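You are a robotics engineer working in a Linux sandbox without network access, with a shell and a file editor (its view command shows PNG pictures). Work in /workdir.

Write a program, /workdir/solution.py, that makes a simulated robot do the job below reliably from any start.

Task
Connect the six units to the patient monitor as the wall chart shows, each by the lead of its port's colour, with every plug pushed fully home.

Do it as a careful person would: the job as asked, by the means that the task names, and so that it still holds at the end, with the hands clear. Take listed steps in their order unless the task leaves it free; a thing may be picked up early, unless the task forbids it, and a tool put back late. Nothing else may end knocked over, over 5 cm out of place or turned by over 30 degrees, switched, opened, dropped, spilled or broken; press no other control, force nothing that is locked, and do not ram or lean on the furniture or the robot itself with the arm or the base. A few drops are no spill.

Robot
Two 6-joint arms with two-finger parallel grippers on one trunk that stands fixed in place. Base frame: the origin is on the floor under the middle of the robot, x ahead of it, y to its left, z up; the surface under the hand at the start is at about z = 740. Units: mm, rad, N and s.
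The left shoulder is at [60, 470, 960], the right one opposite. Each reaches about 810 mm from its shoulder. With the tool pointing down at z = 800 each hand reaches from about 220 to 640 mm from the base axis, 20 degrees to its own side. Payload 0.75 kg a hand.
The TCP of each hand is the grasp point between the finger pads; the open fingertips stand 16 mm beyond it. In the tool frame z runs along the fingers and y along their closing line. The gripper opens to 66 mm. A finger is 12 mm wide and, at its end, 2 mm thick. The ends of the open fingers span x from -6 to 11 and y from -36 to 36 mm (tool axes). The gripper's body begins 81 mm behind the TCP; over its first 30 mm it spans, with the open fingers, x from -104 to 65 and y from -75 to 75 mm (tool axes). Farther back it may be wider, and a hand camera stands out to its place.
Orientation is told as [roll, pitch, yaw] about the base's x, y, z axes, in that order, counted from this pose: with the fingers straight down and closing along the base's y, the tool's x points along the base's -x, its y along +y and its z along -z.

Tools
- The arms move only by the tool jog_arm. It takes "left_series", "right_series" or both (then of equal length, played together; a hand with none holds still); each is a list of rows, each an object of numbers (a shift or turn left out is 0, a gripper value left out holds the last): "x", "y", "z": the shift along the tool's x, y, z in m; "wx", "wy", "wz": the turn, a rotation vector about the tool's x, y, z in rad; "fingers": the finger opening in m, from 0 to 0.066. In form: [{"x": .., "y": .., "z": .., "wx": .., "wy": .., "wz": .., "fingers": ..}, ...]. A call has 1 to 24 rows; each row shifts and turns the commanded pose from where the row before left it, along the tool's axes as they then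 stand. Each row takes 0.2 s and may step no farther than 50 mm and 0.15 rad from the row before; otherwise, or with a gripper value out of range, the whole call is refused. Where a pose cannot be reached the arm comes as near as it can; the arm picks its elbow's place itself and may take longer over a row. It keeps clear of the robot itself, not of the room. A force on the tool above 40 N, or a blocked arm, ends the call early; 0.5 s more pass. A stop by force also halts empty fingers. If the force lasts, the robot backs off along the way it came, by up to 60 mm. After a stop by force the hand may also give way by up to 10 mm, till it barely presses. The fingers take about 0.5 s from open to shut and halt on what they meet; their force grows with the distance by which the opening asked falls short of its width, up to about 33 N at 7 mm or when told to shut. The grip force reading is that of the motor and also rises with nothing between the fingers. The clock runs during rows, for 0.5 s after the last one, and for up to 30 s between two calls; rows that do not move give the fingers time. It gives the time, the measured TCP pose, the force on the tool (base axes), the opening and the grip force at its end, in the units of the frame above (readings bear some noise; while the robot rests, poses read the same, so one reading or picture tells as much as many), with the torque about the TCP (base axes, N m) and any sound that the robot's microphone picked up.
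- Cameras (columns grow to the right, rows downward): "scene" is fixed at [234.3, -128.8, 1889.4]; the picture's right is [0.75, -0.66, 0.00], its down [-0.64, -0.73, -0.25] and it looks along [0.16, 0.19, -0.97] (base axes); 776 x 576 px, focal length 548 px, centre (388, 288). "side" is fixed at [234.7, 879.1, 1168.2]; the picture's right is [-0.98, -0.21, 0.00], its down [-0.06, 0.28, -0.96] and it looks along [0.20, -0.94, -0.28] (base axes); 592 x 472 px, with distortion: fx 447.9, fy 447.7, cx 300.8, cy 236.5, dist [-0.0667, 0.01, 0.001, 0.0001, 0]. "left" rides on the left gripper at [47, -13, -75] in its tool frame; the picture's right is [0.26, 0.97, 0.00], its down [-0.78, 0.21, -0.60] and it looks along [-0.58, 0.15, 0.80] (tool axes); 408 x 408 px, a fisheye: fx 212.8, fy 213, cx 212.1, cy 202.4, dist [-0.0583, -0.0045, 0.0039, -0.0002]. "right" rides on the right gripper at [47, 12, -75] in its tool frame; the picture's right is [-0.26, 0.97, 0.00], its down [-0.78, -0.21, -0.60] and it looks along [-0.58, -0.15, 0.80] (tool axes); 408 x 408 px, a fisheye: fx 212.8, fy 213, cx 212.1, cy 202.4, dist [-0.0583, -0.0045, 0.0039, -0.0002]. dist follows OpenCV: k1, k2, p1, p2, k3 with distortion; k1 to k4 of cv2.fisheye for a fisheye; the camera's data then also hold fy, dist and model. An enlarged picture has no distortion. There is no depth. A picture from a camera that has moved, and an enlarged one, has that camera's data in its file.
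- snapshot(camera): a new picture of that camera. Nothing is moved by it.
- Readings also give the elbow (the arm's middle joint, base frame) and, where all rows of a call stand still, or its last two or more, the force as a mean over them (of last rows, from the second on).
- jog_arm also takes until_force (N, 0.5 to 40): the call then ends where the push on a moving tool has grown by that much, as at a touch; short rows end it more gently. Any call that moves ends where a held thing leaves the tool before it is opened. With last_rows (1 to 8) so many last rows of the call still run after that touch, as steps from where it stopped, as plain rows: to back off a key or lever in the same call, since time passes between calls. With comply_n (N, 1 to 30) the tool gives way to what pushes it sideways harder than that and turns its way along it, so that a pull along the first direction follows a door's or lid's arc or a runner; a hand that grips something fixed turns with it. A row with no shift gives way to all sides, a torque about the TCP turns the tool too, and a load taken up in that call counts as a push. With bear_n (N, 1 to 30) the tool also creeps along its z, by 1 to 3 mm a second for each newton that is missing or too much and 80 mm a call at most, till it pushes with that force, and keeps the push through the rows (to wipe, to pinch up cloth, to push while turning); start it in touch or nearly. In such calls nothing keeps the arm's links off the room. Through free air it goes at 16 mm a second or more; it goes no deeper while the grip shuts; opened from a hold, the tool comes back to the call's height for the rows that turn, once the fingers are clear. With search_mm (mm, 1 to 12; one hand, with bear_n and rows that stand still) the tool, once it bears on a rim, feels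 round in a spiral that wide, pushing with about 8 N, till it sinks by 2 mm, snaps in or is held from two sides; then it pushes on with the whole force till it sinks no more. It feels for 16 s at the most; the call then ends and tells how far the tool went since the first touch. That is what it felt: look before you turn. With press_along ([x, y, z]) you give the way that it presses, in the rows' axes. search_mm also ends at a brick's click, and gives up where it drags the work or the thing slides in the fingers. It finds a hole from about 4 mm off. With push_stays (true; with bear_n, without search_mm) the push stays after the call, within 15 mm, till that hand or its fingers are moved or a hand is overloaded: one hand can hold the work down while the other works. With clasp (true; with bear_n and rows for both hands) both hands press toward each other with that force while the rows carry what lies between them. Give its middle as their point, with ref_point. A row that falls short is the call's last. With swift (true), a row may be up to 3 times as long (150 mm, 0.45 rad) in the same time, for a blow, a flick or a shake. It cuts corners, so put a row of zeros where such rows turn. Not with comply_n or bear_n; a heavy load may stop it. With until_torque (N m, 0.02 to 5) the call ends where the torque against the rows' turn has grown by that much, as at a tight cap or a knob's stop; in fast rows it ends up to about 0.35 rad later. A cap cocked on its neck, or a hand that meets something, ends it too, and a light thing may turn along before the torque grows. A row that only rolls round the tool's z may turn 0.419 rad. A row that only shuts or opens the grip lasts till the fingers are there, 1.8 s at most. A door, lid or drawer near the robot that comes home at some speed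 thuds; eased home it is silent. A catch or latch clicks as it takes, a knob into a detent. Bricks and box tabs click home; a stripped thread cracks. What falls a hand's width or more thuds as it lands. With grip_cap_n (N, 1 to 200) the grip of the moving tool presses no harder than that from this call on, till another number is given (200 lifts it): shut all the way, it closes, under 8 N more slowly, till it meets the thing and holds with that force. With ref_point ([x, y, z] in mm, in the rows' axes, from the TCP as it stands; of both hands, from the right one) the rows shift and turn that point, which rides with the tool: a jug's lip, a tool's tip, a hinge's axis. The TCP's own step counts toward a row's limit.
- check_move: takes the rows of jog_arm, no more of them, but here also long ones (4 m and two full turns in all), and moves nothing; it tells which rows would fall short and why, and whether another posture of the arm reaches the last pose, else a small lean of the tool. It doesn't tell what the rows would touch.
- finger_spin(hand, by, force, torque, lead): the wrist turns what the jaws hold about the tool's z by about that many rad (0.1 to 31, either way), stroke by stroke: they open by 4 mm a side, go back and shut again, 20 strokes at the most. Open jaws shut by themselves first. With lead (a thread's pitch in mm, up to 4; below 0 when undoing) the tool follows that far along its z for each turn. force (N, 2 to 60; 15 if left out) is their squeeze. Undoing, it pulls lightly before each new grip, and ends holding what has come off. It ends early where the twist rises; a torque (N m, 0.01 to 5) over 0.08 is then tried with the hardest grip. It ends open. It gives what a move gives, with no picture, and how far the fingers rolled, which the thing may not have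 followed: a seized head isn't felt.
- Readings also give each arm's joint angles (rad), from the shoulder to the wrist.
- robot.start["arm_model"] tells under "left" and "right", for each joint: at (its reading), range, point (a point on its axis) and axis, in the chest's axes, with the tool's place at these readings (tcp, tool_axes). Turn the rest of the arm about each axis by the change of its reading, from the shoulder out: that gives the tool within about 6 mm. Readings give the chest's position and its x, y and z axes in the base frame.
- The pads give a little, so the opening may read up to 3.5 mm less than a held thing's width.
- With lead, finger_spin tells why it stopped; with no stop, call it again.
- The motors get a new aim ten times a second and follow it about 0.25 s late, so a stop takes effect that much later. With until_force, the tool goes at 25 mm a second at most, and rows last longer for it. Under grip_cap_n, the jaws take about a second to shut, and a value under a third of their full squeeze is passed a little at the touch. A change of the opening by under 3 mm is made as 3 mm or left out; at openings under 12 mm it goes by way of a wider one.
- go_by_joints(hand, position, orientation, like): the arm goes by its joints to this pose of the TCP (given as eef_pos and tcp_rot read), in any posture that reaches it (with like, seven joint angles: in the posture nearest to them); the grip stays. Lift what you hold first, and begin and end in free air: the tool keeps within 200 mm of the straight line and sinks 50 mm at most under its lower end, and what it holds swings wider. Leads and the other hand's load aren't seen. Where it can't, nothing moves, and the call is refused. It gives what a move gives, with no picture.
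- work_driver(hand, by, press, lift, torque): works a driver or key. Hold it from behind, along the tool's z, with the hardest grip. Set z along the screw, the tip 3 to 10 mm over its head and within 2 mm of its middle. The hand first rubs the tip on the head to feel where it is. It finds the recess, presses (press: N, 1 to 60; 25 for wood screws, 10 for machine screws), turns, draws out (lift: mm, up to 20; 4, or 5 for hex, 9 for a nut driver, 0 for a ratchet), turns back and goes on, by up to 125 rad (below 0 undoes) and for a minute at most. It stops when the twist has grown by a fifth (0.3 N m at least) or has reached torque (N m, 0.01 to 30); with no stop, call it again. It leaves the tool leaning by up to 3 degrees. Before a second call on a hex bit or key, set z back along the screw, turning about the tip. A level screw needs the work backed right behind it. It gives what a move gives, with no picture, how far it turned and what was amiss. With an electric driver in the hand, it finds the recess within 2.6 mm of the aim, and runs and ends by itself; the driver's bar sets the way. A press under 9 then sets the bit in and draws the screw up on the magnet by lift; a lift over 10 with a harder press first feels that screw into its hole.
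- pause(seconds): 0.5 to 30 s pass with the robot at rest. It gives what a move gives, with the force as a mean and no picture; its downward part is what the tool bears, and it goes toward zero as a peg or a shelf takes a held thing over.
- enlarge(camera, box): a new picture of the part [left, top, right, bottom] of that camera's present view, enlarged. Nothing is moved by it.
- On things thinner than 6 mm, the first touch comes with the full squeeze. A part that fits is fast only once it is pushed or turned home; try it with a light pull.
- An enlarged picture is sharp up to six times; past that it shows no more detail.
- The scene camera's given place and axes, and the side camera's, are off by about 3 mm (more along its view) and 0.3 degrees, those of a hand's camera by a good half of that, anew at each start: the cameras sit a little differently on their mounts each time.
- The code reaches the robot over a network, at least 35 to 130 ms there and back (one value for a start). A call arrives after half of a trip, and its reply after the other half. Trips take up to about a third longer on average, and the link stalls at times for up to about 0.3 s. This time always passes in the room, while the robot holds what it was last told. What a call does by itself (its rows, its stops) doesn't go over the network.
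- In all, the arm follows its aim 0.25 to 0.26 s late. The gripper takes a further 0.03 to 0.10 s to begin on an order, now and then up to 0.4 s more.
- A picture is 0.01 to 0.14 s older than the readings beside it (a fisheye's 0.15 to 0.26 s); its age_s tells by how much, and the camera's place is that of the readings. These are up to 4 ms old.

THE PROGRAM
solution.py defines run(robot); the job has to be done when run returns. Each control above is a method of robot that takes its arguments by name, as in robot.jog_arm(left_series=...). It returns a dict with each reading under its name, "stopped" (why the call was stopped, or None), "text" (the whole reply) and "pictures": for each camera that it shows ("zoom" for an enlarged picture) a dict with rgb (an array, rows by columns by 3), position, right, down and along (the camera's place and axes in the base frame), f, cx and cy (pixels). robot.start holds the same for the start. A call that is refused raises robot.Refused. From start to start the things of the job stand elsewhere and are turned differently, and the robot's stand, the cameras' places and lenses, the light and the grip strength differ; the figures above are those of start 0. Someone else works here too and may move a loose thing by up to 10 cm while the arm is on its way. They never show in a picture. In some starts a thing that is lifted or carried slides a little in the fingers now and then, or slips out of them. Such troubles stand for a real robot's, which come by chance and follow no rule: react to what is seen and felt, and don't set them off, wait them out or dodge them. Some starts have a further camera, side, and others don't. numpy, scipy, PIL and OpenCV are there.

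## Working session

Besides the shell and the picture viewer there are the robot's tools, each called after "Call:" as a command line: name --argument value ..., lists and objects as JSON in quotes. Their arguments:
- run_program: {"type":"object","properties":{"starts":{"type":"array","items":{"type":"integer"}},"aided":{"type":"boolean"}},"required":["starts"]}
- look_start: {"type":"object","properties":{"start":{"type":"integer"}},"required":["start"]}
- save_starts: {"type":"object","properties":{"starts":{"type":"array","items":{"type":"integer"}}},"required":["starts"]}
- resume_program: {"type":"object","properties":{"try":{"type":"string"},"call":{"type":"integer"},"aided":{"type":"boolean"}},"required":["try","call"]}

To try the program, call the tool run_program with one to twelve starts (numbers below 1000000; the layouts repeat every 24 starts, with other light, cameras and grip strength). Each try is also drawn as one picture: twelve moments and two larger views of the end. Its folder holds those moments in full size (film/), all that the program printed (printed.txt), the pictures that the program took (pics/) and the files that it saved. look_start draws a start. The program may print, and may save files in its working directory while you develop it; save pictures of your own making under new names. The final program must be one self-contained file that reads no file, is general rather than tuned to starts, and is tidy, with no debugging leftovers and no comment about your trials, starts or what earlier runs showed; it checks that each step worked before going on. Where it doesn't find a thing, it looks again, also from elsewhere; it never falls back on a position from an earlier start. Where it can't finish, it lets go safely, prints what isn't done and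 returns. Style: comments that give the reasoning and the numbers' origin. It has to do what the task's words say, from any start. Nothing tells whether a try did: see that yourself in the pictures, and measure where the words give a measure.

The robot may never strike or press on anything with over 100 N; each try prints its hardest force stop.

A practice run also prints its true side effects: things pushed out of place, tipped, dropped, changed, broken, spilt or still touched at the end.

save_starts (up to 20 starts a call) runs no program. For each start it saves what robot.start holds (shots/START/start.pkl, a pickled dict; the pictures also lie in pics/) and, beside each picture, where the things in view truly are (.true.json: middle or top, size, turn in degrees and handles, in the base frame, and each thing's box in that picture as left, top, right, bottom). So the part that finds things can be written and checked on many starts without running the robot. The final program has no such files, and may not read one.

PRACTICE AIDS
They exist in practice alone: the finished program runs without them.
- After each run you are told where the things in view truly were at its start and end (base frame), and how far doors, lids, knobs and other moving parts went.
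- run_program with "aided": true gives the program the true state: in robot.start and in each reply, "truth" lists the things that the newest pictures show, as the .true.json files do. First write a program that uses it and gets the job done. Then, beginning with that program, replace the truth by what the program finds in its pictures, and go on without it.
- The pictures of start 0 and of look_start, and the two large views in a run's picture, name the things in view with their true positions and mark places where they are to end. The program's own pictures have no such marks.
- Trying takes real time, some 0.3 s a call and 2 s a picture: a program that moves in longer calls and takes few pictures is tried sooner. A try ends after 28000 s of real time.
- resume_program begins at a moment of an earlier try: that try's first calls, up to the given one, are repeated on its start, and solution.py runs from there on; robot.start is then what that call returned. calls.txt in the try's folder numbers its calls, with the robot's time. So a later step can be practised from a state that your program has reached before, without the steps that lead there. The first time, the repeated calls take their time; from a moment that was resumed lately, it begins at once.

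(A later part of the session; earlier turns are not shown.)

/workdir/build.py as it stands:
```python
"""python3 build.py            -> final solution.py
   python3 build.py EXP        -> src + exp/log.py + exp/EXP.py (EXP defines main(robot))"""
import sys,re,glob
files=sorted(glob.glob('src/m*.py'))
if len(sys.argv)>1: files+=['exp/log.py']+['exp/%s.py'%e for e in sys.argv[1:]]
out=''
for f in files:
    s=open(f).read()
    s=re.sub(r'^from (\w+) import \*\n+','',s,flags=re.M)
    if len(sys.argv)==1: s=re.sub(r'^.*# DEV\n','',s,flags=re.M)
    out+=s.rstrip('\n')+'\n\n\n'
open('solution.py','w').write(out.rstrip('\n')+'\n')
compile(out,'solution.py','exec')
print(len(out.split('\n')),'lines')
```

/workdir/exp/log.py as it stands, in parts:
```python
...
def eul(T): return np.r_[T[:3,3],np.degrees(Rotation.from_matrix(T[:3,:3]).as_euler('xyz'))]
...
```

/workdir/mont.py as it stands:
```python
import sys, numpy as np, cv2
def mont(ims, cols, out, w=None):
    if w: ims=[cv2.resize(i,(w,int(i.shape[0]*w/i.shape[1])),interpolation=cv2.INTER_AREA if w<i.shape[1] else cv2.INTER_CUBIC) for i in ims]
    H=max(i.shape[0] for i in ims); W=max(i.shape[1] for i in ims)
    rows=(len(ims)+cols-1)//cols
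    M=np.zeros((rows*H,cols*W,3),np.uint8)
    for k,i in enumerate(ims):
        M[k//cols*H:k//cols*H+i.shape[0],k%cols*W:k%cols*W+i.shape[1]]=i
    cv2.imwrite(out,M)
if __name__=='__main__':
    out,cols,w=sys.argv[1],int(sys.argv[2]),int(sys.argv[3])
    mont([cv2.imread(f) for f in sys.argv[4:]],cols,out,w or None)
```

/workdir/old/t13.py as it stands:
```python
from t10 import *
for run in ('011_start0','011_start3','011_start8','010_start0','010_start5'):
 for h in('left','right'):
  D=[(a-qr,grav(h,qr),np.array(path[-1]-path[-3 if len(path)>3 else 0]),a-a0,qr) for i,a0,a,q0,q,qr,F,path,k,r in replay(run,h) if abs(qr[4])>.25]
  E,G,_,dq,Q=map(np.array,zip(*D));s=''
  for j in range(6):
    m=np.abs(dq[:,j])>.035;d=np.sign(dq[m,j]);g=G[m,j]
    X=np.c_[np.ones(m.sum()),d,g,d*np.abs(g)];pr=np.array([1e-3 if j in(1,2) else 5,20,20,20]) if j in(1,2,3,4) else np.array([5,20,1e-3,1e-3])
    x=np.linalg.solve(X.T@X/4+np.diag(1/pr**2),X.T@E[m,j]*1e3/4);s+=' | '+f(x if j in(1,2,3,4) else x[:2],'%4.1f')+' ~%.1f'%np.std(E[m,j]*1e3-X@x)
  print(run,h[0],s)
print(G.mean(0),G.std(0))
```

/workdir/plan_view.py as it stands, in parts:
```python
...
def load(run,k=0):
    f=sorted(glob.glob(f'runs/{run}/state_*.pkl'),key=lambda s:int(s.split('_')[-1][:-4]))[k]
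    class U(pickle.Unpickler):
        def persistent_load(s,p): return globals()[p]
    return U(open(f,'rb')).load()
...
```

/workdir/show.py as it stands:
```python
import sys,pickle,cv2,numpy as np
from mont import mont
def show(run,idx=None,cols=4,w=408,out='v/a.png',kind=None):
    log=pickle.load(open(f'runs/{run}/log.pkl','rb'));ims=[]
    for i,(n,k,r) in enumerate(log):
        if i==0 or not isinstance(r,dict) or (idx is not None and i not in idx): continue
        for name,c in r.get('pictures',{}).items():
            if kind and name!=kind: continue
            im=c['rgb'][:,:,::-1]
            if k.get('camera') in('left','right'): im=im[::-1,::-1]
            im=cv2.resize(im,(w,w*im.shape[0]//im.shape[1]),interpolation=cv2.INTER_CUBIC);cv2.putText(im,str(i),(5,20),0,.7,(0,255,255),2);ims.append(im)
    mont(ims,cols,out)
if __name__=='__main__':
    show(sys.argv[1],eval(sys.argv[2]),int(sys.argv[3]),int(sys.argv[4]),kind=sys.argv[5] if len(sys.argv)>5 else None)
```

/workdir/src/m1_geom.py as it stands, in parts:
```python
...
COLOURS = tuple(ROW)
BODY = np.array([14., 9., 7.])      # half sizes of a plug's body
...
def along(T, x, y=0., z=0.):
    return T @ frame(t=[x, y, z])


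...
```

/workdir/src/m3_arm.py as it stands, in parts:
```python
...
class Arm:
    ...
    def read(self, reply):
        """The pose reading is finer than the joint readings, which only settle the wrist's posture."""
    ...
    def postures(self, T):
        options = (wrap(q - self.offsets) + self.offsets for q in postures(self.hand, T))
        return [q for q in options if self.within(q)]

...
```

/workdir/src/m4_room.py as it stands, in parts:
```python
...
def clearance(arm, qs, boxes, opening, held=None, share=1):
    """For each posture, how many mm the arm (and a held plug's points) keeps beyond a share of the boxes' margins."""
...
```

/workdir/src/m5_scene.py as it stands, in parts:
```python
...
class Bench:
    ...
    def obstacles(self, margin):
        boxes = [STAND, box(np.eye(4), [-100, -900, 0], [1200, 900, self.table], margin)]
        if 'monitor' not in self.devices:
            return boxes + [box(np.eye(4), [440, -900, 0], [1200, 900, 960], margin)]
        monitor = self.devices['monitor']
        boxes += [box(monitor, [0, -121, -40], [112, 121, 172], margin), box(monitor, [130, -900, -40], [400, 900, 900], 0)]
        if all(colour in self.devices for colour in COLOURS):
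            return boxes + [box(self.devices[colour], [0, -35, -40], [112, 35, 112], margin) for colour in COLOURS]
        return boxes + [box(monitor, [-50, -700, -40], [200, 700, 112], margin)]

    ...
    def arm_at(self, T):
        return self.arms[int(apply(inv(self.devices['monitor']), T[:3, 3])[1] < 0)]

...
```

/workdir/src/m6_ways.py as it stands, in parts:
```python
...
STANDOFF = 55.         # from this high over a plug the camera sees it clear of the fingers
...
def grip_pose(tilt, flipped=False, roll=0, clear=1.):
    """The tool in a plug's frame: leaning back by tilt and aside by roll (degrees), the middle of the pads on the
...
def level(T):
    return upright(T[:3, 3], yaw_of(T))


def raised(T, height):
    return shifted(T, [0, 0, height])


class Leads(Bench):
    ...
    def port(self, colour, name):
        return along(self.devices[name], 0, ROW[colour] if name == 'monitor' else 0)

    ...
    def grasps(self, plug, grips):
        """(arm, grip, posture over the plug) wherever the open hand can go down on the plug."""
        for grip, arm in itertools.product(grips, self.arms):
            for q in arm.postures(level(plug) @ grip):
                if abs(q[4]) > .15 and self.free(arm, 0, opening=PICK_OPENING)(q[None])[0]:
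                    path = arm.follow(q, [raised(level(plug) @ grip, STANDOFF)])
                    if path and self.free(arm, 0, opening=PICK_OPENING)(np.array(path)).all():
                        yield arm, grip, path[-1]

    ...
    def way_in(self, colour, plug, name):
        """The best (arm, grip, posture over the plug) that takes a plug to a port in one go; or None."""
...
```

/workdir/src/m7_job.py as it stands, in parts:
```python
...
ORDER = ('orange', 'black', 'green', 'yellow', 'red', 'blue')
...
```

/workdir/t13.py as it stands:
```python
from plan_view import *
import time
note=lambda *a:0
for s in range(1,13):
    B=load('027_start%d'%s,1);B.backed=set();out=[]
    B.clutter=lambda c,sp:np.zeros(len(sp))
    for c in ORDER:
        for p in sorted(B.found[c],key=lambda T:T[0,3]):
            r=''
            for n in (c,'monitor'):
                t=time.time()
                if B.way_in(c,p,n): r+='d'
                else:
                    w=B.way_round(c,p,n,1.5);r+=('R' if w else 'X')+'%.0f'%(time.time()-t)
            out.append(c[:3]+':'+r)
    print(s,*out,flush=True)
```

```bash
cd /workdir && python3 - <<'EOF'
s=open('src/m6_ways.py').read()
s=s.replace("""        for grip, arm in itertools.product(grips, self.arms):
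            for q in arm.postures(level(plug) @ grip):""","""        plug = raised(level(plug), max(0, self.table + BODY[2] - plug[2, 3]))
        for grip, arm in itertools.product(grips, self.arms):
            for q in arm.postures(plug @ grip):""").replace("raised(level(plug) @ grip, STANDOFF)","raised(plug @ grip, STANDOFF)")
open('src/m6_ways.py','w').write(s)
s=open('src/m5_scene.py').read()
s=s.replace("[1200, 900, self.table], margin)","[1200, 900, self.table - 4], margin)")
open('src/m5_scene.py','w').write(s)
EOF
python3 build.py common e10; OMP_NUM_THREADS=1 timeout 550 python3 t13.py
cat > t14.py <<'EOF'
from plan_view import *
note=lambda *a:0
def why(B,arm,q,opening):
    names=['stand','table','monitor','wall']+list(COLOURS)
    return [(n,round(float(clearance(arm,q,[b],opening).min()))) for n,b in zip(names,B.obstacles(0)) if clearance(arm,q,[b],opening).min()<=0]
for s in (1,2,3,5,7):
    B=load('027_start%d'%s,1);B.backed=set()
    for c in ORDER:
        p=sorted(B.found[c],key=lambda T:T[0,3])[:1]
        for p,n in itertools.product(p,(c,'monitor')):
            if B.way_in(c,p,n): continue
            A=B.arm_at(B.devices[c]);g=grip_pose(45);o=[]
            for T in (level(p)@g,along(B.port(c,n),-14)@g):
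                o.append([(q[3:].round(1).tolist(),why(B,A,q,30)) for q in A.postures(T)])
            print(s,c,n,eul(p)[[0,1,5]].round(),*o)
EOF
OMP_NUM_THREADS=1 python3 t14.py
```

```text
1522 lines
1 ora:R0d ora:R0d bla:dR0 bla:R0R0 gre:dd yel:dR0 yel:dR0 red:dd red:dd blu:dd blu:R0R0
2 ora:R0R0 ora:R0R0 bla:dd bla:R0R0 gre:dd yel:R0R0 blu:dR0 blu:R0R0
3 ora:R0R0 ora:R0R0 bla:dd bla:R0R0 yel:dR0 red:X4d red:X4R0 blu:dR0 blu:R0R0
4 ora:R0R0 bla:R0R0 bla:dR0 gre:dd yel:dd red:dd red:dd blu:dR0 blu:R0R0
5 ora:R0d ora:R0d bla:dd bla:dd gre:dR0 gre:R0R0 yel:dR0 red:dd red:dd blu:dd blu:dd
6 ora:R0d bla:dR0 bla:dR0 gre:X4R0 gre:X4R0 yel:dR0 red:dd red:dd blu:dd blu:dd
7 ora:R0R0 ora:R0R0 bla:R0R0 gre:dd yel:dR0 red:dd red:dd blu:dd blu:dd
8 ora:R0R0 ora:R0R0 bla:dR0 bla:R0R0 gre:dR0 yel:R0R0 yel:R0R0 red:dd red:dd blu:dd blu:dR0
9 ora:R0R0 ora:R0R0 bla:dd bla:dd gre:dd gre:dd yel:R0d red:dR0 blu:dR0 blu:dR0
10 ora:R0R0 ora:R0R0 bla:dd bla:R0R0 gre:R0R0 yel:R0d red:dR0 blu:dR0 blu:dR0
11 ora:dX1 bla:dd bla:dd gre:dd gre:R0R0 yel:R0d blu:dR0 blu:dR0
12 ora:R0R0 bla:dd bla:R0R0 gre:dd yel:R0R0 yel:R0R0 red:dd blu:dd blu:dd
1 orange orange [344.   2. -91.] [] [([-1.3, 0.7, 2.1], []), ([1.9, -0.7, -1.1], [])]
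1 black monitor [ 380. -231. -100.] [([-0.4, 1.6, 2.7], [('monitor', -5)]), ([2.8, -1.6, -0.4], [('monitor', -5)])] [([-0.9, 1.1, 1.8], []), ([2.2, -1.1, -1.3], [])]
1 yellow monitor [304. 113.  90.] [([0.3, 1.8, -2.7], [])] [([1.6, 0.4, -2.1], []), ([-1.6, -0.4, 1.1], [])]
2 orange orange [ 385.  -35. -102.] [] [([-1.7, 0.4, 2.2], []), ([1.4, -0.4, -1.0], [])]
2 orange monitor [ 385.  -35. -102.] [] [([-1.3, 0.5, 1.8], []), ([1.8, -0.5, -1.3], [])]
2 yellow yellow [ 332. -112.  127.] [] [([1.1, 0.8, -2.1], []), ([-2.0, -0.8, 1.1], [])]
2 yellow monitor [ 332. -112.  127.] [] [([1.0, 0.9, -1.8], []), ([-2.1, -0.9, 1.3], [])]
2 blue monitor [300. 375.  94.] [([0.5, 1.1, -2.8], []), ([-2.6, -1.1, 0.3], [])] []
3 orange orange [401.  44. -82.] [] [([-1.3, 0.7, 2.2], []), ([1.9, -0.7, -0.9], [])]
3 orange monitor [401.  44. -82.] [] [([-1.1, 0.8, 1.8], []), ([2.1, -0.8, -1.3], [])]
3 yellow monitor [317.   8.  61.] [] [([1.3, 0.6, -1.9], []), ([-1.9, -0.6, 1.3], [])]
3 red red [390. 459. 101.] [([0.7, 1.2, -2.7], []), ([-2.5, -1.2, 0.5], [])] [([2.5, 0.3, -2.7], [('blue', -12)]), ([-0.7, -0.3, 0.5], [('blue', -12)])]
3 blue monitor [411. 273. 116.] [([0.3, 1.7, -2.8], [('monitor', 0)]), ([-2.8, -1.7, 0.4], [('monitor', 0)])] [([1.0, 0.7, -1.7], []), ([-2.1, -0.7, 1.5], [])]
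5 orange orange [393.  -1. -89.] [] [([-1.2, 0.7, 2.1], []), ([1.9, -0.7, -1.0], [])]
5 green monitor [ 288. -443. -111.] [([-0.5, 1.1, 2.9], []), ([2.6, -1.1, -0.3], [])] []
5 yellow monitor [341.  82.  68.] [] [([1.4, 0.4, -1.8], []), ([-1.7, -0.4, 1.3], [])]
7 orange orange [421.   4. -84.] [] [([-1.5, 0.4, 2.0], []), ([1.6, -0.4, -1.1], [])]
7 orange monitor [421.   4. -84.] [] [([-1.0, 0.6, 1.6], []), ([2.1, -0.6, -1.6], [])]
7 black black [ 448. -388.  -91.] [([-0.7, 1.3, 2.5], [('black', -2)]), ([2.5, -1.3, -0.6], [('black', -2)])] [([-2.3, 0.4, 2.7], []), ([0.8, -0.4, -0.4], [])]
7 black monitor [ 448. -388.  -91.] [([-0.7, 1.3, 2.5], [('black', -2)]), ([2.5, -1.3, -0.6], [('black', -2)])] [([-0.9, 0.7, 1.5], []), ([2.2, -0.7, -1.7], [])]
7 yellow monitor [395. 100.  98.] [] [([1.2, 0.7, -1.9], []), ([-2.0, -0.7, 1.3], [])]
```

Call:
resume_program --try "027_start1" --call 54

```text
start 1: the program ran to its end; ended at 1550 s after 1133 calls; force stops 0; side effects: none; picture: runs/030_start1/film.png
truly, at the start (base frame, mm): red lead middle [382.0, 382.0, 743.0]; red plug middle [395.0, 494.0, 747.0], turned 21.0 degrees; red plug middle [438.0, 510.0, 747.0], turned 21.0 degrees; blue lead middle [433.0, 214.0, 743.0]; blue plug middle [384.0, 332.0, 747.0], turned 12.0 degrees; blue plug middle [429.0, 342.0, 747.0], turned 12.0 degrees; yellow lead middle [314.0, 21.0, 743.0]; yellow plug middle [304.0, 120.0, 747.0], turned 0.0 degrees; yellow plug middle [350.0, 120.0, 747.0], turned 0.0 degrees; orange lead middle [366.0, 90.0, 746.0]; orange plug middle [342.0, -10.0, 747.0], turned 180.0 degrees; orange plug middle [388.0, -10.0, 747.0], turned 179.0 degrees; green lead middle [336.0, -294.0, 743.0]; green plug middle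 [298.0, -416.0, 747.0], turned 168.0 degrees; green plug middle [343.0, -425.0, 747.0], turned 168.0 degrees; black lead middle [373.0, -111.0, 743.0]
truly, at the end (base frame, mm): red lead middle [398.0, 257.0, 759.0]; red plug middle [530.0, 403.0, 780.0], turned -90.0 degrees; red plug middle [372.0, 161.0, 752.0], turned 37.0 degrees; blue lead middle [408.0, 260.0, 756.0]; blue plug middle [517.0, 312.0, 780.0], turned -84.0 degrees; blue plug middle [373.0, 323.0, 749.0], turned -85.0 degrees; yellow lead middle [399.0, 238.0, 765.0]; yellow plug middle [387.0, 181.0, 753.0], turned -99.0 degrees; yellow plug middle [420.0, 217.0, 749.0], turned -70.0 degrees; orange lead middle [352.0, -15.0, 775.0]; orange plug middle [466.0, -129.0, 780.0], turned -124.0 degrees; orange plug middle [354.0, 125.0, 755.0], turned -39.0 degrees; green lead middle [395.0, 19.0, 764.0]; green plug middle [446.0, -179.0, 780.0], turned -165.0 degrees; green plug middle [307.0, 145.0, 751.0], turned -170.0 degrees; black lead middle [336.0, -159.0, 743.0]
restored 027_start1/state_54.key 0.4
rail [[40.1, -0.4], [33.5, 15.3], [36.9, 2.0], [0.0, -6.0], [42.0, -0.5], [37.8, -1.4], [37.2, -1.3]]
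home 4 missing [('orange', 'monitor'), ('black', 'black'), ('black', 'monitor'), ('green', 'monitor'), ('yellow', 'yellow'), ('yellow', 'monitor'), ('red', 'monitor'), ('blue', 'monitor')]
calls 1133 real 4187 s, in calls 4128 s
```

```bash
cd /workdir; grep -E "backed|WAY|ROUND|TROUBLE|HOME|FAILED" runs/030_start1/notes.txt | cut -c1-150 | head -90
```

```text
64 backed black [12.53  3.73 -2.56]
73 backed green [ 4.41  4.29 -2.18]
81 backed orange [-3.03  4.47 -1.14]
100 backed blue [52.13 -4.66 -4.01]
114 backed yellow [31.87 -4.2  -4.17]
122 backed red [-1.36  0.89 -4.35]
127 ROUND orange orange [343.   2. 745.  -0.  -1. -91.] left [  1.   0.  12.   0. -20.   0.] [ 289. -107.  748.    0.    0.  -52.]
146 WAY orange orange [ 293. -104.  746.    0.   -1.  -58.] right tilt 45 [ 1.26  0.83  1.32 -0.57  1.57  2.45]
178 HOME orange orange 20 [30.8  0.2 -2.6]
184 ROUND orange monitor [391.  -3. 746.  -0.   2.  51.] right [  1.   0.  12.   0. -20.   0.] [329. -71. 748.   0.   0.  38.]
200 WAY orange monitor [334. -65. 748.   5.   1.  65.] right tilt 45 [ 0.91  0.44  2.12 -0.69 -0.24  0.52]
237 FAILED orange monitor 29 [83.6  4.5 -2.7]
243 TROUBLE the orange port of the monitor was not seen
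253 WAY orange monitor [346. -65. 746.  -1.   1.  38.] right tilt 45 [ 1.07  0.47  2.07 -2.    0.31  2.32]
263 TROUBLE the orange port of the monitor was not seen
272 WAY orange monitor [344. -67. 746.  -0.   2.  36.] right tilt 45 [ 1.08  0.47  2.07 -1.94  0.34  2.29]
282 TROUBLE the orange port of the monitor was not seen
291 WAY orange monitor [345. -66. 747.  -0.   2.  34.] right tilt 45 [ 1.1   0.47  2.05 -1.86  0.36  2.24]
301 TROUBLE the orange port of the monitor was not seen
310 WAY orange monitor [343. -68. 747.  -1.   2.  34.] right tilt 45 [ 1.1   0.47  2.06 -1.85  0.37  2.25]
320 TROUBLE the orange port of the monitor was not seen
329 WAY black black [ 380. -230.  748.   -1.    0.  -91.] right tilt 45 [ 0.87  0.79  1.39 -0.46  1.62  2.6 ]
350 FAILED black black 8 [ 0.8  0.2 -1.4]
366 FAILED black black 8 [ 1.4  0.6 -0.7]
382 FAILED black black 8 [ 0.7  1.  -1.1]
398 FAILED black black 8 [ 1.7  0.2 -2.1]
414 FAILED black black 8 [ 2.2 -0.3 -1.6]
430 FAILED black black 8 [ 2.2 -1.  -1.6]
433 TROUBLE the black plug did not go into the black
446 TROUBLE the black plug lies out of reach
457 TROUBLE the black plug lies out of reach
468 TROUBLE the black plug lies out of reach
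479 TROUBLE the black plug lies out of reach
490 TROUBLE the black plug lies out of reach
498 WAY black monitor [ 306. -324.  747.    1.   -0.  -68.] right tilt 45 [ 0.97  0.43  2.15 -0.7   1.17  2.64]
500 TROUBLE the black plug is no longer where it was
511 TROUBLE the black plug lies out of reach
522 TROUBLE the black plug lies out of reach
533 TROUBLE the black plug lies out of reach
544 TROUBLE the black plug lies out of reach
555 TROUBLE the black plug lies out of reach
562 WAY green green [ 302. -418.  747.   -2.    1. -106.] right tilt 45 [ 0.59  0.43  2.14 -0.49  1.26  2.77]
592 HOME green green 20 [14.4  0.9 -0.2]
599 WAY green monitor [ 344. -402.  747.   -2.   -1.  -94.] right tilt 45 [ 0.62  0.47  2.06 -0.61  1.25  2.66]
610 TROUBLE the green port of the monitor was not seen
619 ROUND green monitor [ 256.  -76.  745.    4.    1. -179.] right [  1.   0.  12.   0. -20.   0.] [334. -32. 748.   0.   0.  83.]
622 TROUBLE the green plug is no longer where it was
630 ROUND green monitor [ 255.  -73.  747.    1.   -0. -177.] right [  1.   0.  12.   0. -20.   0.] [334. -32. 748.   0.   0.  83.]
633 TROUBLE the green plug is no longer where it was
641 ROUND green monitor [ 255.  -74.  748.    4.    1. -176.] right [  1.   0.  12.   0. -20.   0.] [334. -32. 748.   0.   0.  83.]
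644 TROUBLE the green plug is no longer where it was
652 ROUND green monitor [ 256.  -73.  746.    1.   -0. -178.] right [  1.   0.  12.   0. -20.   0.] [334. -32. 748.   0.   0.  83.]
655 TROUBLE the green plug is no longer where it was
663 ROUND green monitor [ 255.  -73.  748.    1.    0. -178.] right [  1.   0.  12.   0. -20.   0.] [334. -32. 748.   0.   0.  83.]
666 TROUBLE the green plug is no longer where it was
679 ROUND yellow yellow [ 259. -107.  746.    0.   -0.  162.] right [ -6.   0.  10.   0.   0. 180.] [264. -24. 748.   0.   0. -97.]
698 WAY yellow yellow [ 271.  -32.  746.    0.   -0. -130.] left tilt 35 [-0.97  0.75  1.38 -0.74  0.97  1.72]
712 TROUBLE the yellow port of the yellow was not seen
722 WAY yellow yellow [333. 163. 748.  -4.  -1. -66.] left tilt 45 [-0.69  0.31  2.39  0.86 -0.43 -0.48]
724 TROUBLE the yellow plug is no longer where it was
732 WAY yellow yellow [335. 162. 746.  -1.   0. -63.] left tilt 45 [-0.71  0.31  2.39  0.74 -0.41 -0.41]
734 TROUBLE the yellow plug is no longer where it was
742 WAY yellow yellow [376. 105. 745.   0.   1. -71.] left tilt 45 [-0.7   0.46  2.09 -1.86  0.39  2.28]
764 FAILED yellow yellow 8 [-0.8  0.3 -2.6]
779 FAILED yellow yellow 8 [-0.8 -0.9 -1.6]
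795 FAILED yellow yellow 8 [ 0.4 -0.7 -2.9]
811 FAILED yellow yellow 8 [ 1.9  0.2 -1.7]
836 FAILED yellow yellow 29 [30.   1.5 -3. ]
862 FAILED yellow yellow 20 [39.2  0.3 -0.6]
865 TROUBLE the yellow plug did not go into the yellow
875 WAY yellow yellow [341. 204. 746.  -1.  -0. -52.] left tilt 45 [-0.67  0.26  2.5   0.41 -0.43 -0.2 ]
877 TROUBLE the yellow plug is no longer where it was
885 WAY yellow monitor [340. 204. 746.  -1.   0. -52.] left tilt 45 [-0.67  0.26  2.51  0.4  -0.43 -0.2 ]
887 TROUBLE the yellow plug is no longer where it was
895 WAY yellow monitor [340. 203. 748.  -5.  -1. -54.] left tilt 45 [-0.65  0.26  2.5   0.51 -0.43 -0.26]
897 TROUBLE the yellow plug is no longer where it was
904 WAY yellow monitor [340. 204. 746.  -1.  -0. -52.] left tilt 45 [-0.67  0.26  2.51  0.41 -0.43 -0.21]
906 TROUBLE the yellow plug is no longer where it was
913 WAY yellow monitor [411. 197. 746.  -0.   0.   4.] left tilt 45 [-0.94  0.45  2.1   1.43  0.65 -2.25]
915 TROUBLE the yellow plug is no longer where it was
922 WAY yellow monitor [339. 204. 748.  -5.  -1. -54.] left tilt 45 [-0.65  0.26  2.5   0.5  -0.43 -0.26]
924 TROUBLE the yellow plug is no longer where it was
931 WAY yellow monitor [340. 204. 746.  -1.  -0. -52.] left tilt 45 [-0.68  0.26  2.51  0.39 -0.43 -0.2 ]
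933 TROUBLE the yellow plug is no longer where it was
940 WAY red red [392. 498. 746.   1.  -0. 111.] left tilt 25 [-0.14  0.37  2.03  0.45  1.01 -2.38]
968 HOME red red 20 [10.4  0.1 -1.1]
974 ROUND red monitor [438. 517. 747.   0.   0. 130.] left [  1.   0.  12.   0. -20.   0.] [388. 445. 748.   0.   0.  83.]
990 WAY red monitor [391. 456. 746.   1.   1. 116.] left tilt 45 [-0.35  0.59  1.8   0.52  1.39 -2.65]
1002 TROUBLE the red port of the monitor was not seen
1012 WAY red monitor [357. 164. 747.  -3.  -1. -45.] left tilt 45 [-0.81  0.32  2.37 -0.08 -0.33  0.05]
```

View /workdir/runs/030_start1/film.png

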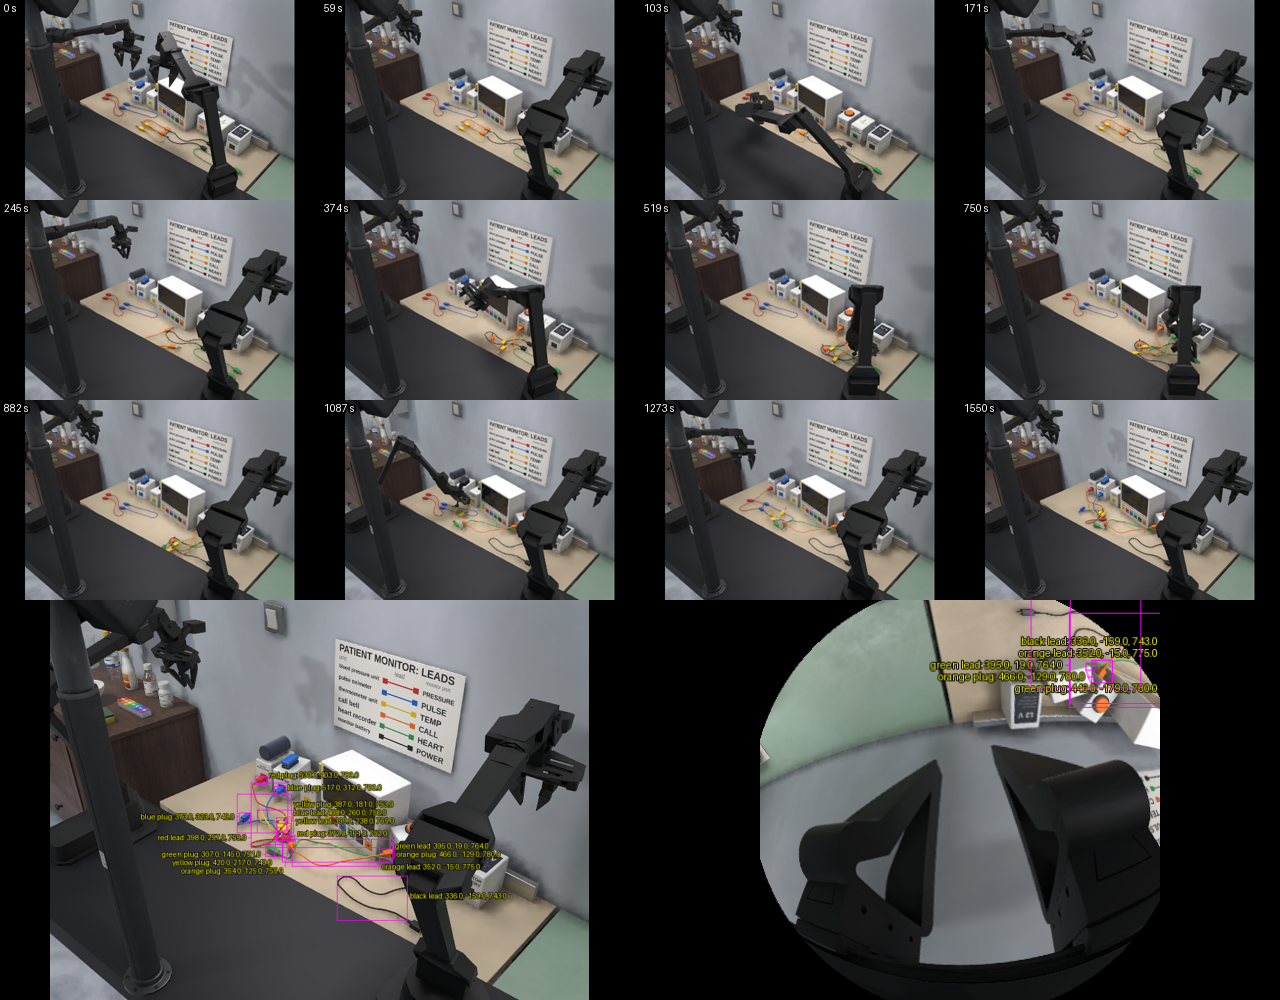

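```bash
cd /workdir; awk '($1>=56&&$1<=64)||($1>=148&&$1<=178)||($1>=202&&$1<=243)||($1>=331&&$1<=366)' runs/030_start1/notes.txt | cut -c1-130 | sed 's/  */ /g'
```

```text
58 gap 2 [-3.8 1. -0.7]
59 push 6 3 [-0.7 1.9 -1.7 -0.1 0.6 0.5] [-10. -3. 3.] 1.00 29.9
60 push 6 3 [ 3. 2.5 -1.8 -0.2 0.4 0.3] [-11. -2. 2.] 1.00 29.9
61 push 6 3 [ 6.6 1.4 -1.6 -0.2 0.5 0.2] [-10. -2. 2.] 1.00 29.9
62 push 6 3 [10.2 1.6 -1.6 -0.2 0.5 0.3] [-11. -3. 3.] 1.00 29.9
63 push 6 3 [12.4 2.1 -2.5 -0. 0.7 0.3] [-12. -2. 4.] 1.00 29.9
64 push 2.5 7 [12.5 3.7 -2.6 -0. 0.7 0.8] [-14. -1. 2.] 1.00 29.9
64 backed black [12.53 3.73 -2.56]
148 fits orange [(74, '0.95', [293, -105, 746, 0, 0, -57]), (14, '0.16', [281, -84, 745, 0, 0, 119])]
148 standoff 74 [ 1.37 -0.35 0.11 0.34 0.35 1.22]
150 near 64 1.00 [-1.22 0.34 0.99 -0.52 1.52 -0.48] [ 292.86 -103.1 747.57 -0.09 2.51 -57.42]
152 grip at [-1.45 0.74 1.76 0.36 0.05 -0.1 ]
153 shut 17.2 33.0
156 in hand 22 1.00 [ 1.24 0.37 1.08 0.46 -1.53 -0.21]
157 port 96 1.00 [-1.76 -0.3 1.21 -0.01 0.01 0.09]
157 saved
160 gap 14 [-14.7 -0.6 -0.3]
161 gap 10 [-10.8 0.1 -0.7]
162 gap 6 [-5.8 0.4 0.2]
163 gap 2 [-1.4 -0.7 0. ]
163 skew -0.4
164 push 4 2 [ 4.3 -1.7 -0.2 -0.4 -0. -0.1] [-4. -5. 2.] 1.00 17.9
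165 push 4 2 [ 9.6 -1.7 -0.4 -0.3 0.1 -0.3] [-6. -6. 2.] 1.00 17.9
166 push 4 2 [11.5 -0.2 -1.2 -0.2 0.1 -0. ] [-8. -7. 3.] 1.00 17.9
167 push 4 2 [11.8 0.1 -2.1 -0.2 0.2 -0.1] [-11. -8. 5.] 1.00 17.9
168 push 1.5 5 [11.8 0.2 -2.3 0. 0.3 -0.2] [-10. -5. 5.] 1.00 17.7
169 push 1.5 8 [12.3 -0.1 -2.1 -0. 0.2 -0.3] [-13. -5. 5.] 1.00 17.7
170 push 1.5 11 [17.4 -2.2 -1.4 -0.1 0. -0.1] [-10. -1. 0.] 1.00 17.7
171 push 4 11 [19.2 0.1 -1.4 -0.1 -0. 0.2] [-19. -9. 3.] 1.00 17.9
172 push 4 11 [19.5 -0. -2.2 -0.2 0.3 -0.1] [-22. -14. 8.] 1.00 18.2
173 push 1.5 14 [20.6 -0. -2.5 -0. 0.2 -0.3] [-16. -1. 0.] 1.00 16.8
174 push 1.5 17 [20.8 0. -2.5 -0.1 0.2 -0.2] [-20. -6. 2.] 1.00 16.8
175 push 1.5 20 [23.8 0.1 -1.9 -0. 0.2 0. ] [-20. -4. 0.] 0.93 16.8
176 push 2 20 [27.5 -0.2 -1.2 -0.2 0.1 -0.1] [-18. -6. -0.] 0.93 16.8
177 push 2 20 [30.7 0.1 -1.8 -0. 0.1 -0.1] [-20. -4. 1.] 0.93 16.8 heard: snap
178 push 1.5 20 [30.8 0.2 -2.6 -0.1 0.1 -0. ] [-26. -10. 3.] 0.93 16.8
178 HOME orange orange 20 [30.8 0.2 -2.6]
202 fits orange [(72, '0.96', [335, -65, 747, 5, 2, 64]), (29, '0.24', [341, -52, 747, 1, 0, 55])]
202 standoff 72 [ 0.45 -0.17 -0.57 -0.32 0.57 -0.67]
204 near 66 1.00 [-1.87 0.19 1.37 0.83 2.06 -0.37] [333.35 -66.82 749.44 7. 5.05 64.06]
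205 grip at [ 0.2 -0.21 -0.33 -0.19 0.02 0.24]
206 shut 16.8 32.4
210 in hand 24 1.00 [ 0.68 0.2 -0.24 -0.05 -0.44 0.25]
211 port 121 1.00 [-0.02 -0.06 0.66 -0.05 0.01 0.11]
211 saved
214 gap 14 [-14.1 -0. -1.4]
215 gap 10 [-10.4 -0.5 -0.3]
216 gap 6 [-5.5 -0.9 -0. ]
217 gap 2 [-1.4 -0. -0.1]
217 skew 0.0
218 push 4 2 [ 6.2 -0.8 0.5 -0.1 -0.2 0. ] [-2. -5. 2.] 1.00 16.8
219 push 4 2 [10.7 -0.7 0.2 -0.1 -0.3 0.1] [-4. -8. 3.] 1.00 16.8
220 push 4 2 [12.2 -0.7 0.1 -0. -0.3 -0.1] [ -7. -13. 5.] 1.00 16.8
221 push 1.5 5 [13. -0.6 0.2 -0.3 -0.3 0.1] [-8. -9. 4.] 1.00 16.8
222 push 1.5 8 [18.3 -0.4 0.1 -0.2 -0.1 0.2] [-8. -7. 2.] 1.00 16.8
223 push 4 8 [19.6 -0.3 0. -0.1 0. -0.1] [-13. -13. 5.] 1.00 16.8
224 push 1.5 11 [20.2 0.1 0. -0. 0.1 -0.2] [-16. -14. 5.] 1.00 16.8
225 push 1.5 14 [30.2 -2.8 0.2 -0.7 -0.3 0.1] [-14. -6. 3.] 0.99 16.8
226 push 2 14 [37.4 -4.1 -0.5 -1.2 -0.3 0.4] [-15. -11. 3.] 1.00 17.0
227 push 2 14 [44.3 -4.2 -0.8 -1.6 -0.1 0.7] [-17. -13. 4.] 1.00 17.5
228 push 2 14 [51.7 -4.5 -1.2 -1.6 -0.1 0.6] [-17. -12. 4.] 1.00 17.7
229 push 2 14 [58.7 -4.9 -1.9 -1.9 0. 0.9] [-17. -12. 3.] 1.00 17.7
230 push 2 14 [66.1 -5.6 -2.3 -2. 0.1 1. ] [-16. -13. 2.] 1.00 17.9
231 push 2 14 [74.5 -5.7 -2.7 -2.1 0.1 1. ] [-17. -13. 3.] 1.00 18.2
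232 push 2 14 [81.4 -5.3 -2.8 -2.6 0.1 1.5] [-17. -14. 3.] 1.00 18.2
233 push 2 14 [82.8 -3.7 -3.2 -2.4 0.2 1.3] [-25. -22. 7.] 1.00 18.2
234 push 1.5 17 [82.7 -3.7 -3.2 -2.4 0.2 1.3] [-25. -20. 6.] 0.82 18.2
235 push 1.5 20 [83.2 -0.4 -3. -2. -0. 1.7] [-26. -16. 5.] 0.70 17.7
236 push 1.5 23 [83.2 2.5 -3. -1.4 0. 1.8] [-24. -18. 2.] 0.60 17.5
237 push 1.5 26 [83.6 4.5 -2.7 -1.2 -0.1 1.8] [-26. -24. -3.] 0.53 17.5
237 FAILED orange monitor 29 [83.6 4.5 -2.7]
242 in hand 18 0.75 [ 0.28 0.15 -0.66 -0.1 0.45 -0.01]
243 port 11 0.09 [ 0.46 -4.21 -0. 0. 0. 0.03]
243 TROUBLE the orange port of the monitor was not seen
331 fits black [(66, '0.85', [381, -230, 747, 0, 1, -92]), (25, '0.33', [381, -245, 746, 0, 0, -89]), (15, '0.18', [422, -241, 7
331 standoff 66 [-0.4 0.48 -1.06 0.42 1.23 -1.11]
333 near 64 0.96 [ 0.29 0.02 -0.04 0.34 -1.15 0.41] [ 380.76 -230.05 747.21 -0.03 0.54 -91.68]
335 grip at [ 0. 0.12 0.6 -0.07 0.08 -0.13]
336 shut 17.2 33.2
339 in hand 16 0.64 [-0.07 -0.08 -0.34 1.08 1.86 -0.05]
340 port 81 0.84 [ 2.8 -1. 1.09 0. 0.1 1.15]
340 saved
343 gap 14 [-14.7 0.9 -0.8]
344 gap 10 [-10.3 -0.1 -0.3]
345 gap 6 [-5.6 0.3 1.1]
346 gap 2 [-2.2 0.4 -0.2]
346 skew -0.2
347 push 4 2 [ 0.4 0.2 -0.2 -0.1 0. -0.2] [-13. -5. 8.] 1.00 17.0
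348 push 4 2 [ 0.5 0.2 -0.8 0.1 0.3 -0.3] [-16. -7. 9.] 1.00 17.0
349 push 1.5 5 [ 0.7 0.3 -1.1 0.5 0.4 -0.4] [-16. -3. 9.] 1.00 16.8
350 push 1.5 8 [ 0.8 0.2 -1.4 0.5 0.5 -0.5] [-18. -3. 7.] 1.00 16.8
350 FAILED black black 8 [ 0.8 0.2 -1.4]
355 in hand 16 0.67 [-0.15 -0. -0.7 0.33 0.54 -0.03]
356 port 68 0.71 [-0.76 0.05 0.21 0. 0.01 -0.21]
356 saved
359 gap 14 [-14.3 -0.4 0.3]
360 gap 10 [-10.3 0. -0.8]
361 gap 6 [-6.6 0.1 -1.1]
362 gap 2 [-1.9 0.3 0.4]
362 skew -0.4
363 push 4 2 [ 1.2 0.7 -0.3 0.2 0.2 0.1] [-10. -3. 4.] 1.00 16.8
364 push 4 2 [ 1.3 0.6 -0.5 0.2 0.2 0. ] [-16. -5. 10.] 1.00 16.8
365 push 1.5 5 [ 1.4 0.6 -0.6 0.1 0.2 -0.1] [-15. -5. 8.] 1.00 16.8
366 push 1.5 8 [ 1.4 0.6 -0.7 -0.2 0.2 0.2] [-18. -5. 6.] 1.00 16.8
366 FAILED black black 8 [ 1.4 0.6 -0.7]
```

```bash
cd /workdir && python3 show.py 030_start1 "[125,144,182,198,208,209,238,327,338,339,351,367]" 4 450
```

```text
(no output)
```

View /workdir/v/a.png

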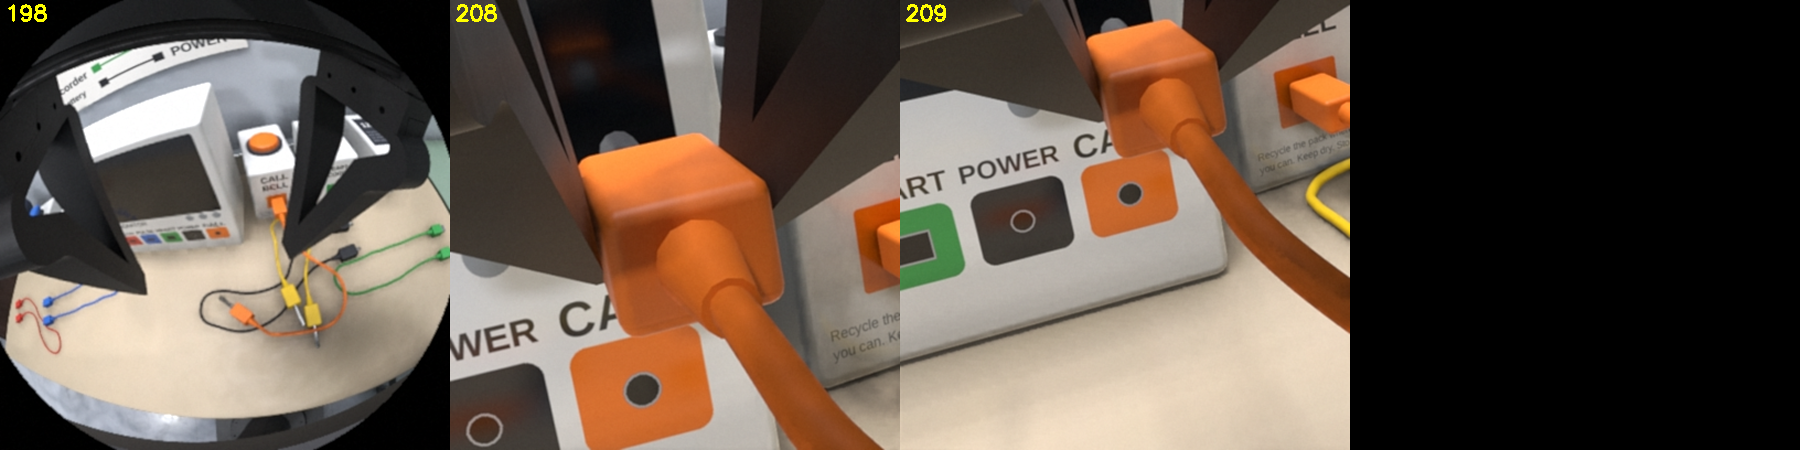

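```bash
cd /workdir && python3 - <<'EOF'
s=open('show.py').read()
s=s.replace("""    for i,(n,k,r) in enumerate(log):
        if i==0 or""","""    import re
    m=re.search(r'state_(\\d+)',open(f'runs/{run}/printed.txt').read());base=int(m.group(1)) if m else 0
    if idx is not None:
        have=[i+base for i,(n,k,r) in enumerate(log) if i and r.get('pictures')];idx=[min(have,key=lambda h:abs(h-j)) for j in idx] if isinstance(idx,list) else idx
    for i,(n,k,r) in enumerate(log,base):
        if i==base or""")
open('show.py','w').write(s)
EOF
ls -la runs/030_start1/log.pkl; python3 show.py 030_start1 "[126,145,183,199,238,328,339,340,351,367,765,837]" 4 450;  awk '($1>=744&&$1<=764)||($1>=816&&$1<=862)' runs/030_start1/notes.txt | grep -v gap| cut -c1-130 | sed 's/  */ /g'
```

```text
-rw-r--r-- 1 agent agent 154338928 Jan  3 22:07 runs/030_start1/log.pkl
745 fits yellow [(62, '0.79', [377, 103, 745, 0, -1, -71]), (15, '0.20', [383, 87, 742, 1, 0, -78])]
745 standoff 62 [ 2.47 -0.11 0.72 -0.22 -2.06 -0.11]
747 near 53 0.80 [-1.66 -0.27 1.21 0.06 0.57 0.04] [375.79 104.47 746.91 -0.24 -0.66 -71.24]
749 grip at [-2.17 -0.33 -1.9 0.05 0.57 -0.05]
750 shut 17.2 33.1
754 in hand 1 0.04 [ 0.05 0.03 0.2 -0. 0.35 -0.01]
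755 port 96 1.00 [ 3.08 2.97 0.58 0. 0.06 -1.72]
755 saved
761 skew 0.2
762 push 4 2 [-1.4 -0.7 -2.1 -0.2 0.5 0.2] [-13. 6. 7.] 1.00 16.8
763 push 1.5 5 [-1.3 -0.6 -2.3 -0.6 0.5 0.5] [-13. 2. 5.] 1.00 16.8
764 push 1.5 8 [-0.8 0.3 -2.6 -0.7 0.5 0.6] [-15. 2. 4.] 1.00 16.8
764 FAILED yellow yellow 8 [-0.8 0.3 -2.6]
816 in hand 7 0.32 [ 2.54 -0.6 1.6 -0.15 0.49 0.11]
817 port 96 1.00 [ 0.01 -0.05 -0.05 0.01 0.02 -0.02]
817 saved
823 skew -0.3
824 push 4 2 [1.9 1.1 0.1 0.1 0. 0.2] [-10. 4. 4.] 1.00 16.8
825 push 4 2 [ 2.9 1. -1.4 -0.1 0.2 0.6] [-15. 5. 5.] 1.00 16.8
826 push 1.5 5 [ 3.5 0.5 -2.2 -0.5 0.2 0.7] [-13. 2. 4.] 1.00 16.8
827 push 1.5 8 [ 3.6 0.6 -2.5 -0.5 0.3 0.5] [-16. 4. 3.] 1.00 16.8
828 push 1.5 11 [ 3.8 0.5 -2.7 -0.5 0.3 0.4] [-17. 2. 3.] 1.00 16.8
829 push 1.5 14 [ 4.7 1. -2.6 -0.2 0.4 0.1] [-17. 3. 3.] 1.00 16.8
830 push 1.5 17 [12.5 1.2 3.5 -0. -0.6 0. ] [-15. 2. 2.] 1.00 16.8
831 push 2 17 [22.9 1.5 8.8 0.2 -1.4 -0. ] [-15. 2. 3.] 1.00 16.8
832 push 2 17 [29.6 1.4 5.6 0.2 -0.9 -0.2] [-20. 3. 4.] 1.00 16.8
833 push 2 17 [29.8 1.4 -1.8 0.1 0. 0. ] [-28. 6. 4.] 1.00 16.8
834 push 1.5 20 [29.8 1.4 -2.9 0. 0.3 0. ] [-29. 6. 4.] 1.00 16.8
835 push 1.5 23 [29.9 1.4 -2.9 0. 0.3 0. ] [-31. 3. 4.] 1.00 16.8
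836 push 1.5 26 [30. 1.5 -3. 0. 0.4 0.1] [-36. 4. 5.] 1.00 16.8
836 FAILED yellow yellow 29 [30. 1.5 -3. ]
841 in hand 10 0.37 [ 1.48 -0.7 -1.26 0.11 -0.16 0.11]
842 port 72 0.75 [-6.62 0.07 0.03 -0.01 0.03 0.15]
842 saved
848 skew -0.4
849 push 4 2 [ 4.5 2.3 1.2 -0.2 0.1 0.1] [-6. 3. 3.] 1.00 16.8
850 push 4 2 [11. 1.7 0.9 -0.2 0. 0.1] [-6. 3. 3.] 1.00 16.8
851 push 4 2 [17.6 2. 1.3 -0.2 0. 0. ] [-5. 4. 3.] 1.00 16.8
852 push 4 2 [24.1 2.4 1.3 -0.3 0.1 0. ] [-6. 3. 3.] 1.00 16.8
853 push 4 2 [28.5 -0. 0.9 -0.3 0.2 -0.3] [-10. 4. 5.] 1.00 16.8
854 push 4 2 [32.1 -1.6 0.9 -0.1 -0. -0.1] [-9. 4. 4.] 1.00 16.8
855 push 4 2 [35.4 -3.1 0.9 -0.1 -0.1 -0.3] [-12. 4. 6.] 1.00 16.8
856 push 4 2 [36.9 -3.3 0.3 -0.2 0. -0.2] [-13. 5. 7.] 1.00 16.8
857 push 4 2 [37.5 -3.3 0.1 -0.3 0. -0.1] [-16. 5. 9.] 1.00 16.8
858 push 1.5 5 [37.5 -3. -0.2 -0.2 0.3 -0. ] [-16. 3. 7.] 1.00 16.8
859 push 1.5 8 [37.5 -3. -0.3 -0.2 0.3 -0.1] [-19. 6. 6.] 1.00 16.8
860 push 1.5 11 [38.8 0.1 -0.4 -0.2 0.3 0.3] [-21. 4. 8.] 1.00 16.8
861 push 1.5 14 [38.8 0.3 -0.4 -0.2 0.4 0.4] [-28. 7. 9.] 1.00 16.8
862 push 1.5 17 [39.2 0.3 -0.6 -0.2 0.5 0.1] [-35. 6. 12.] 1.00 16.8
862 FAILED yellow yellow 20 [39.2 0.3 -0.6]
```

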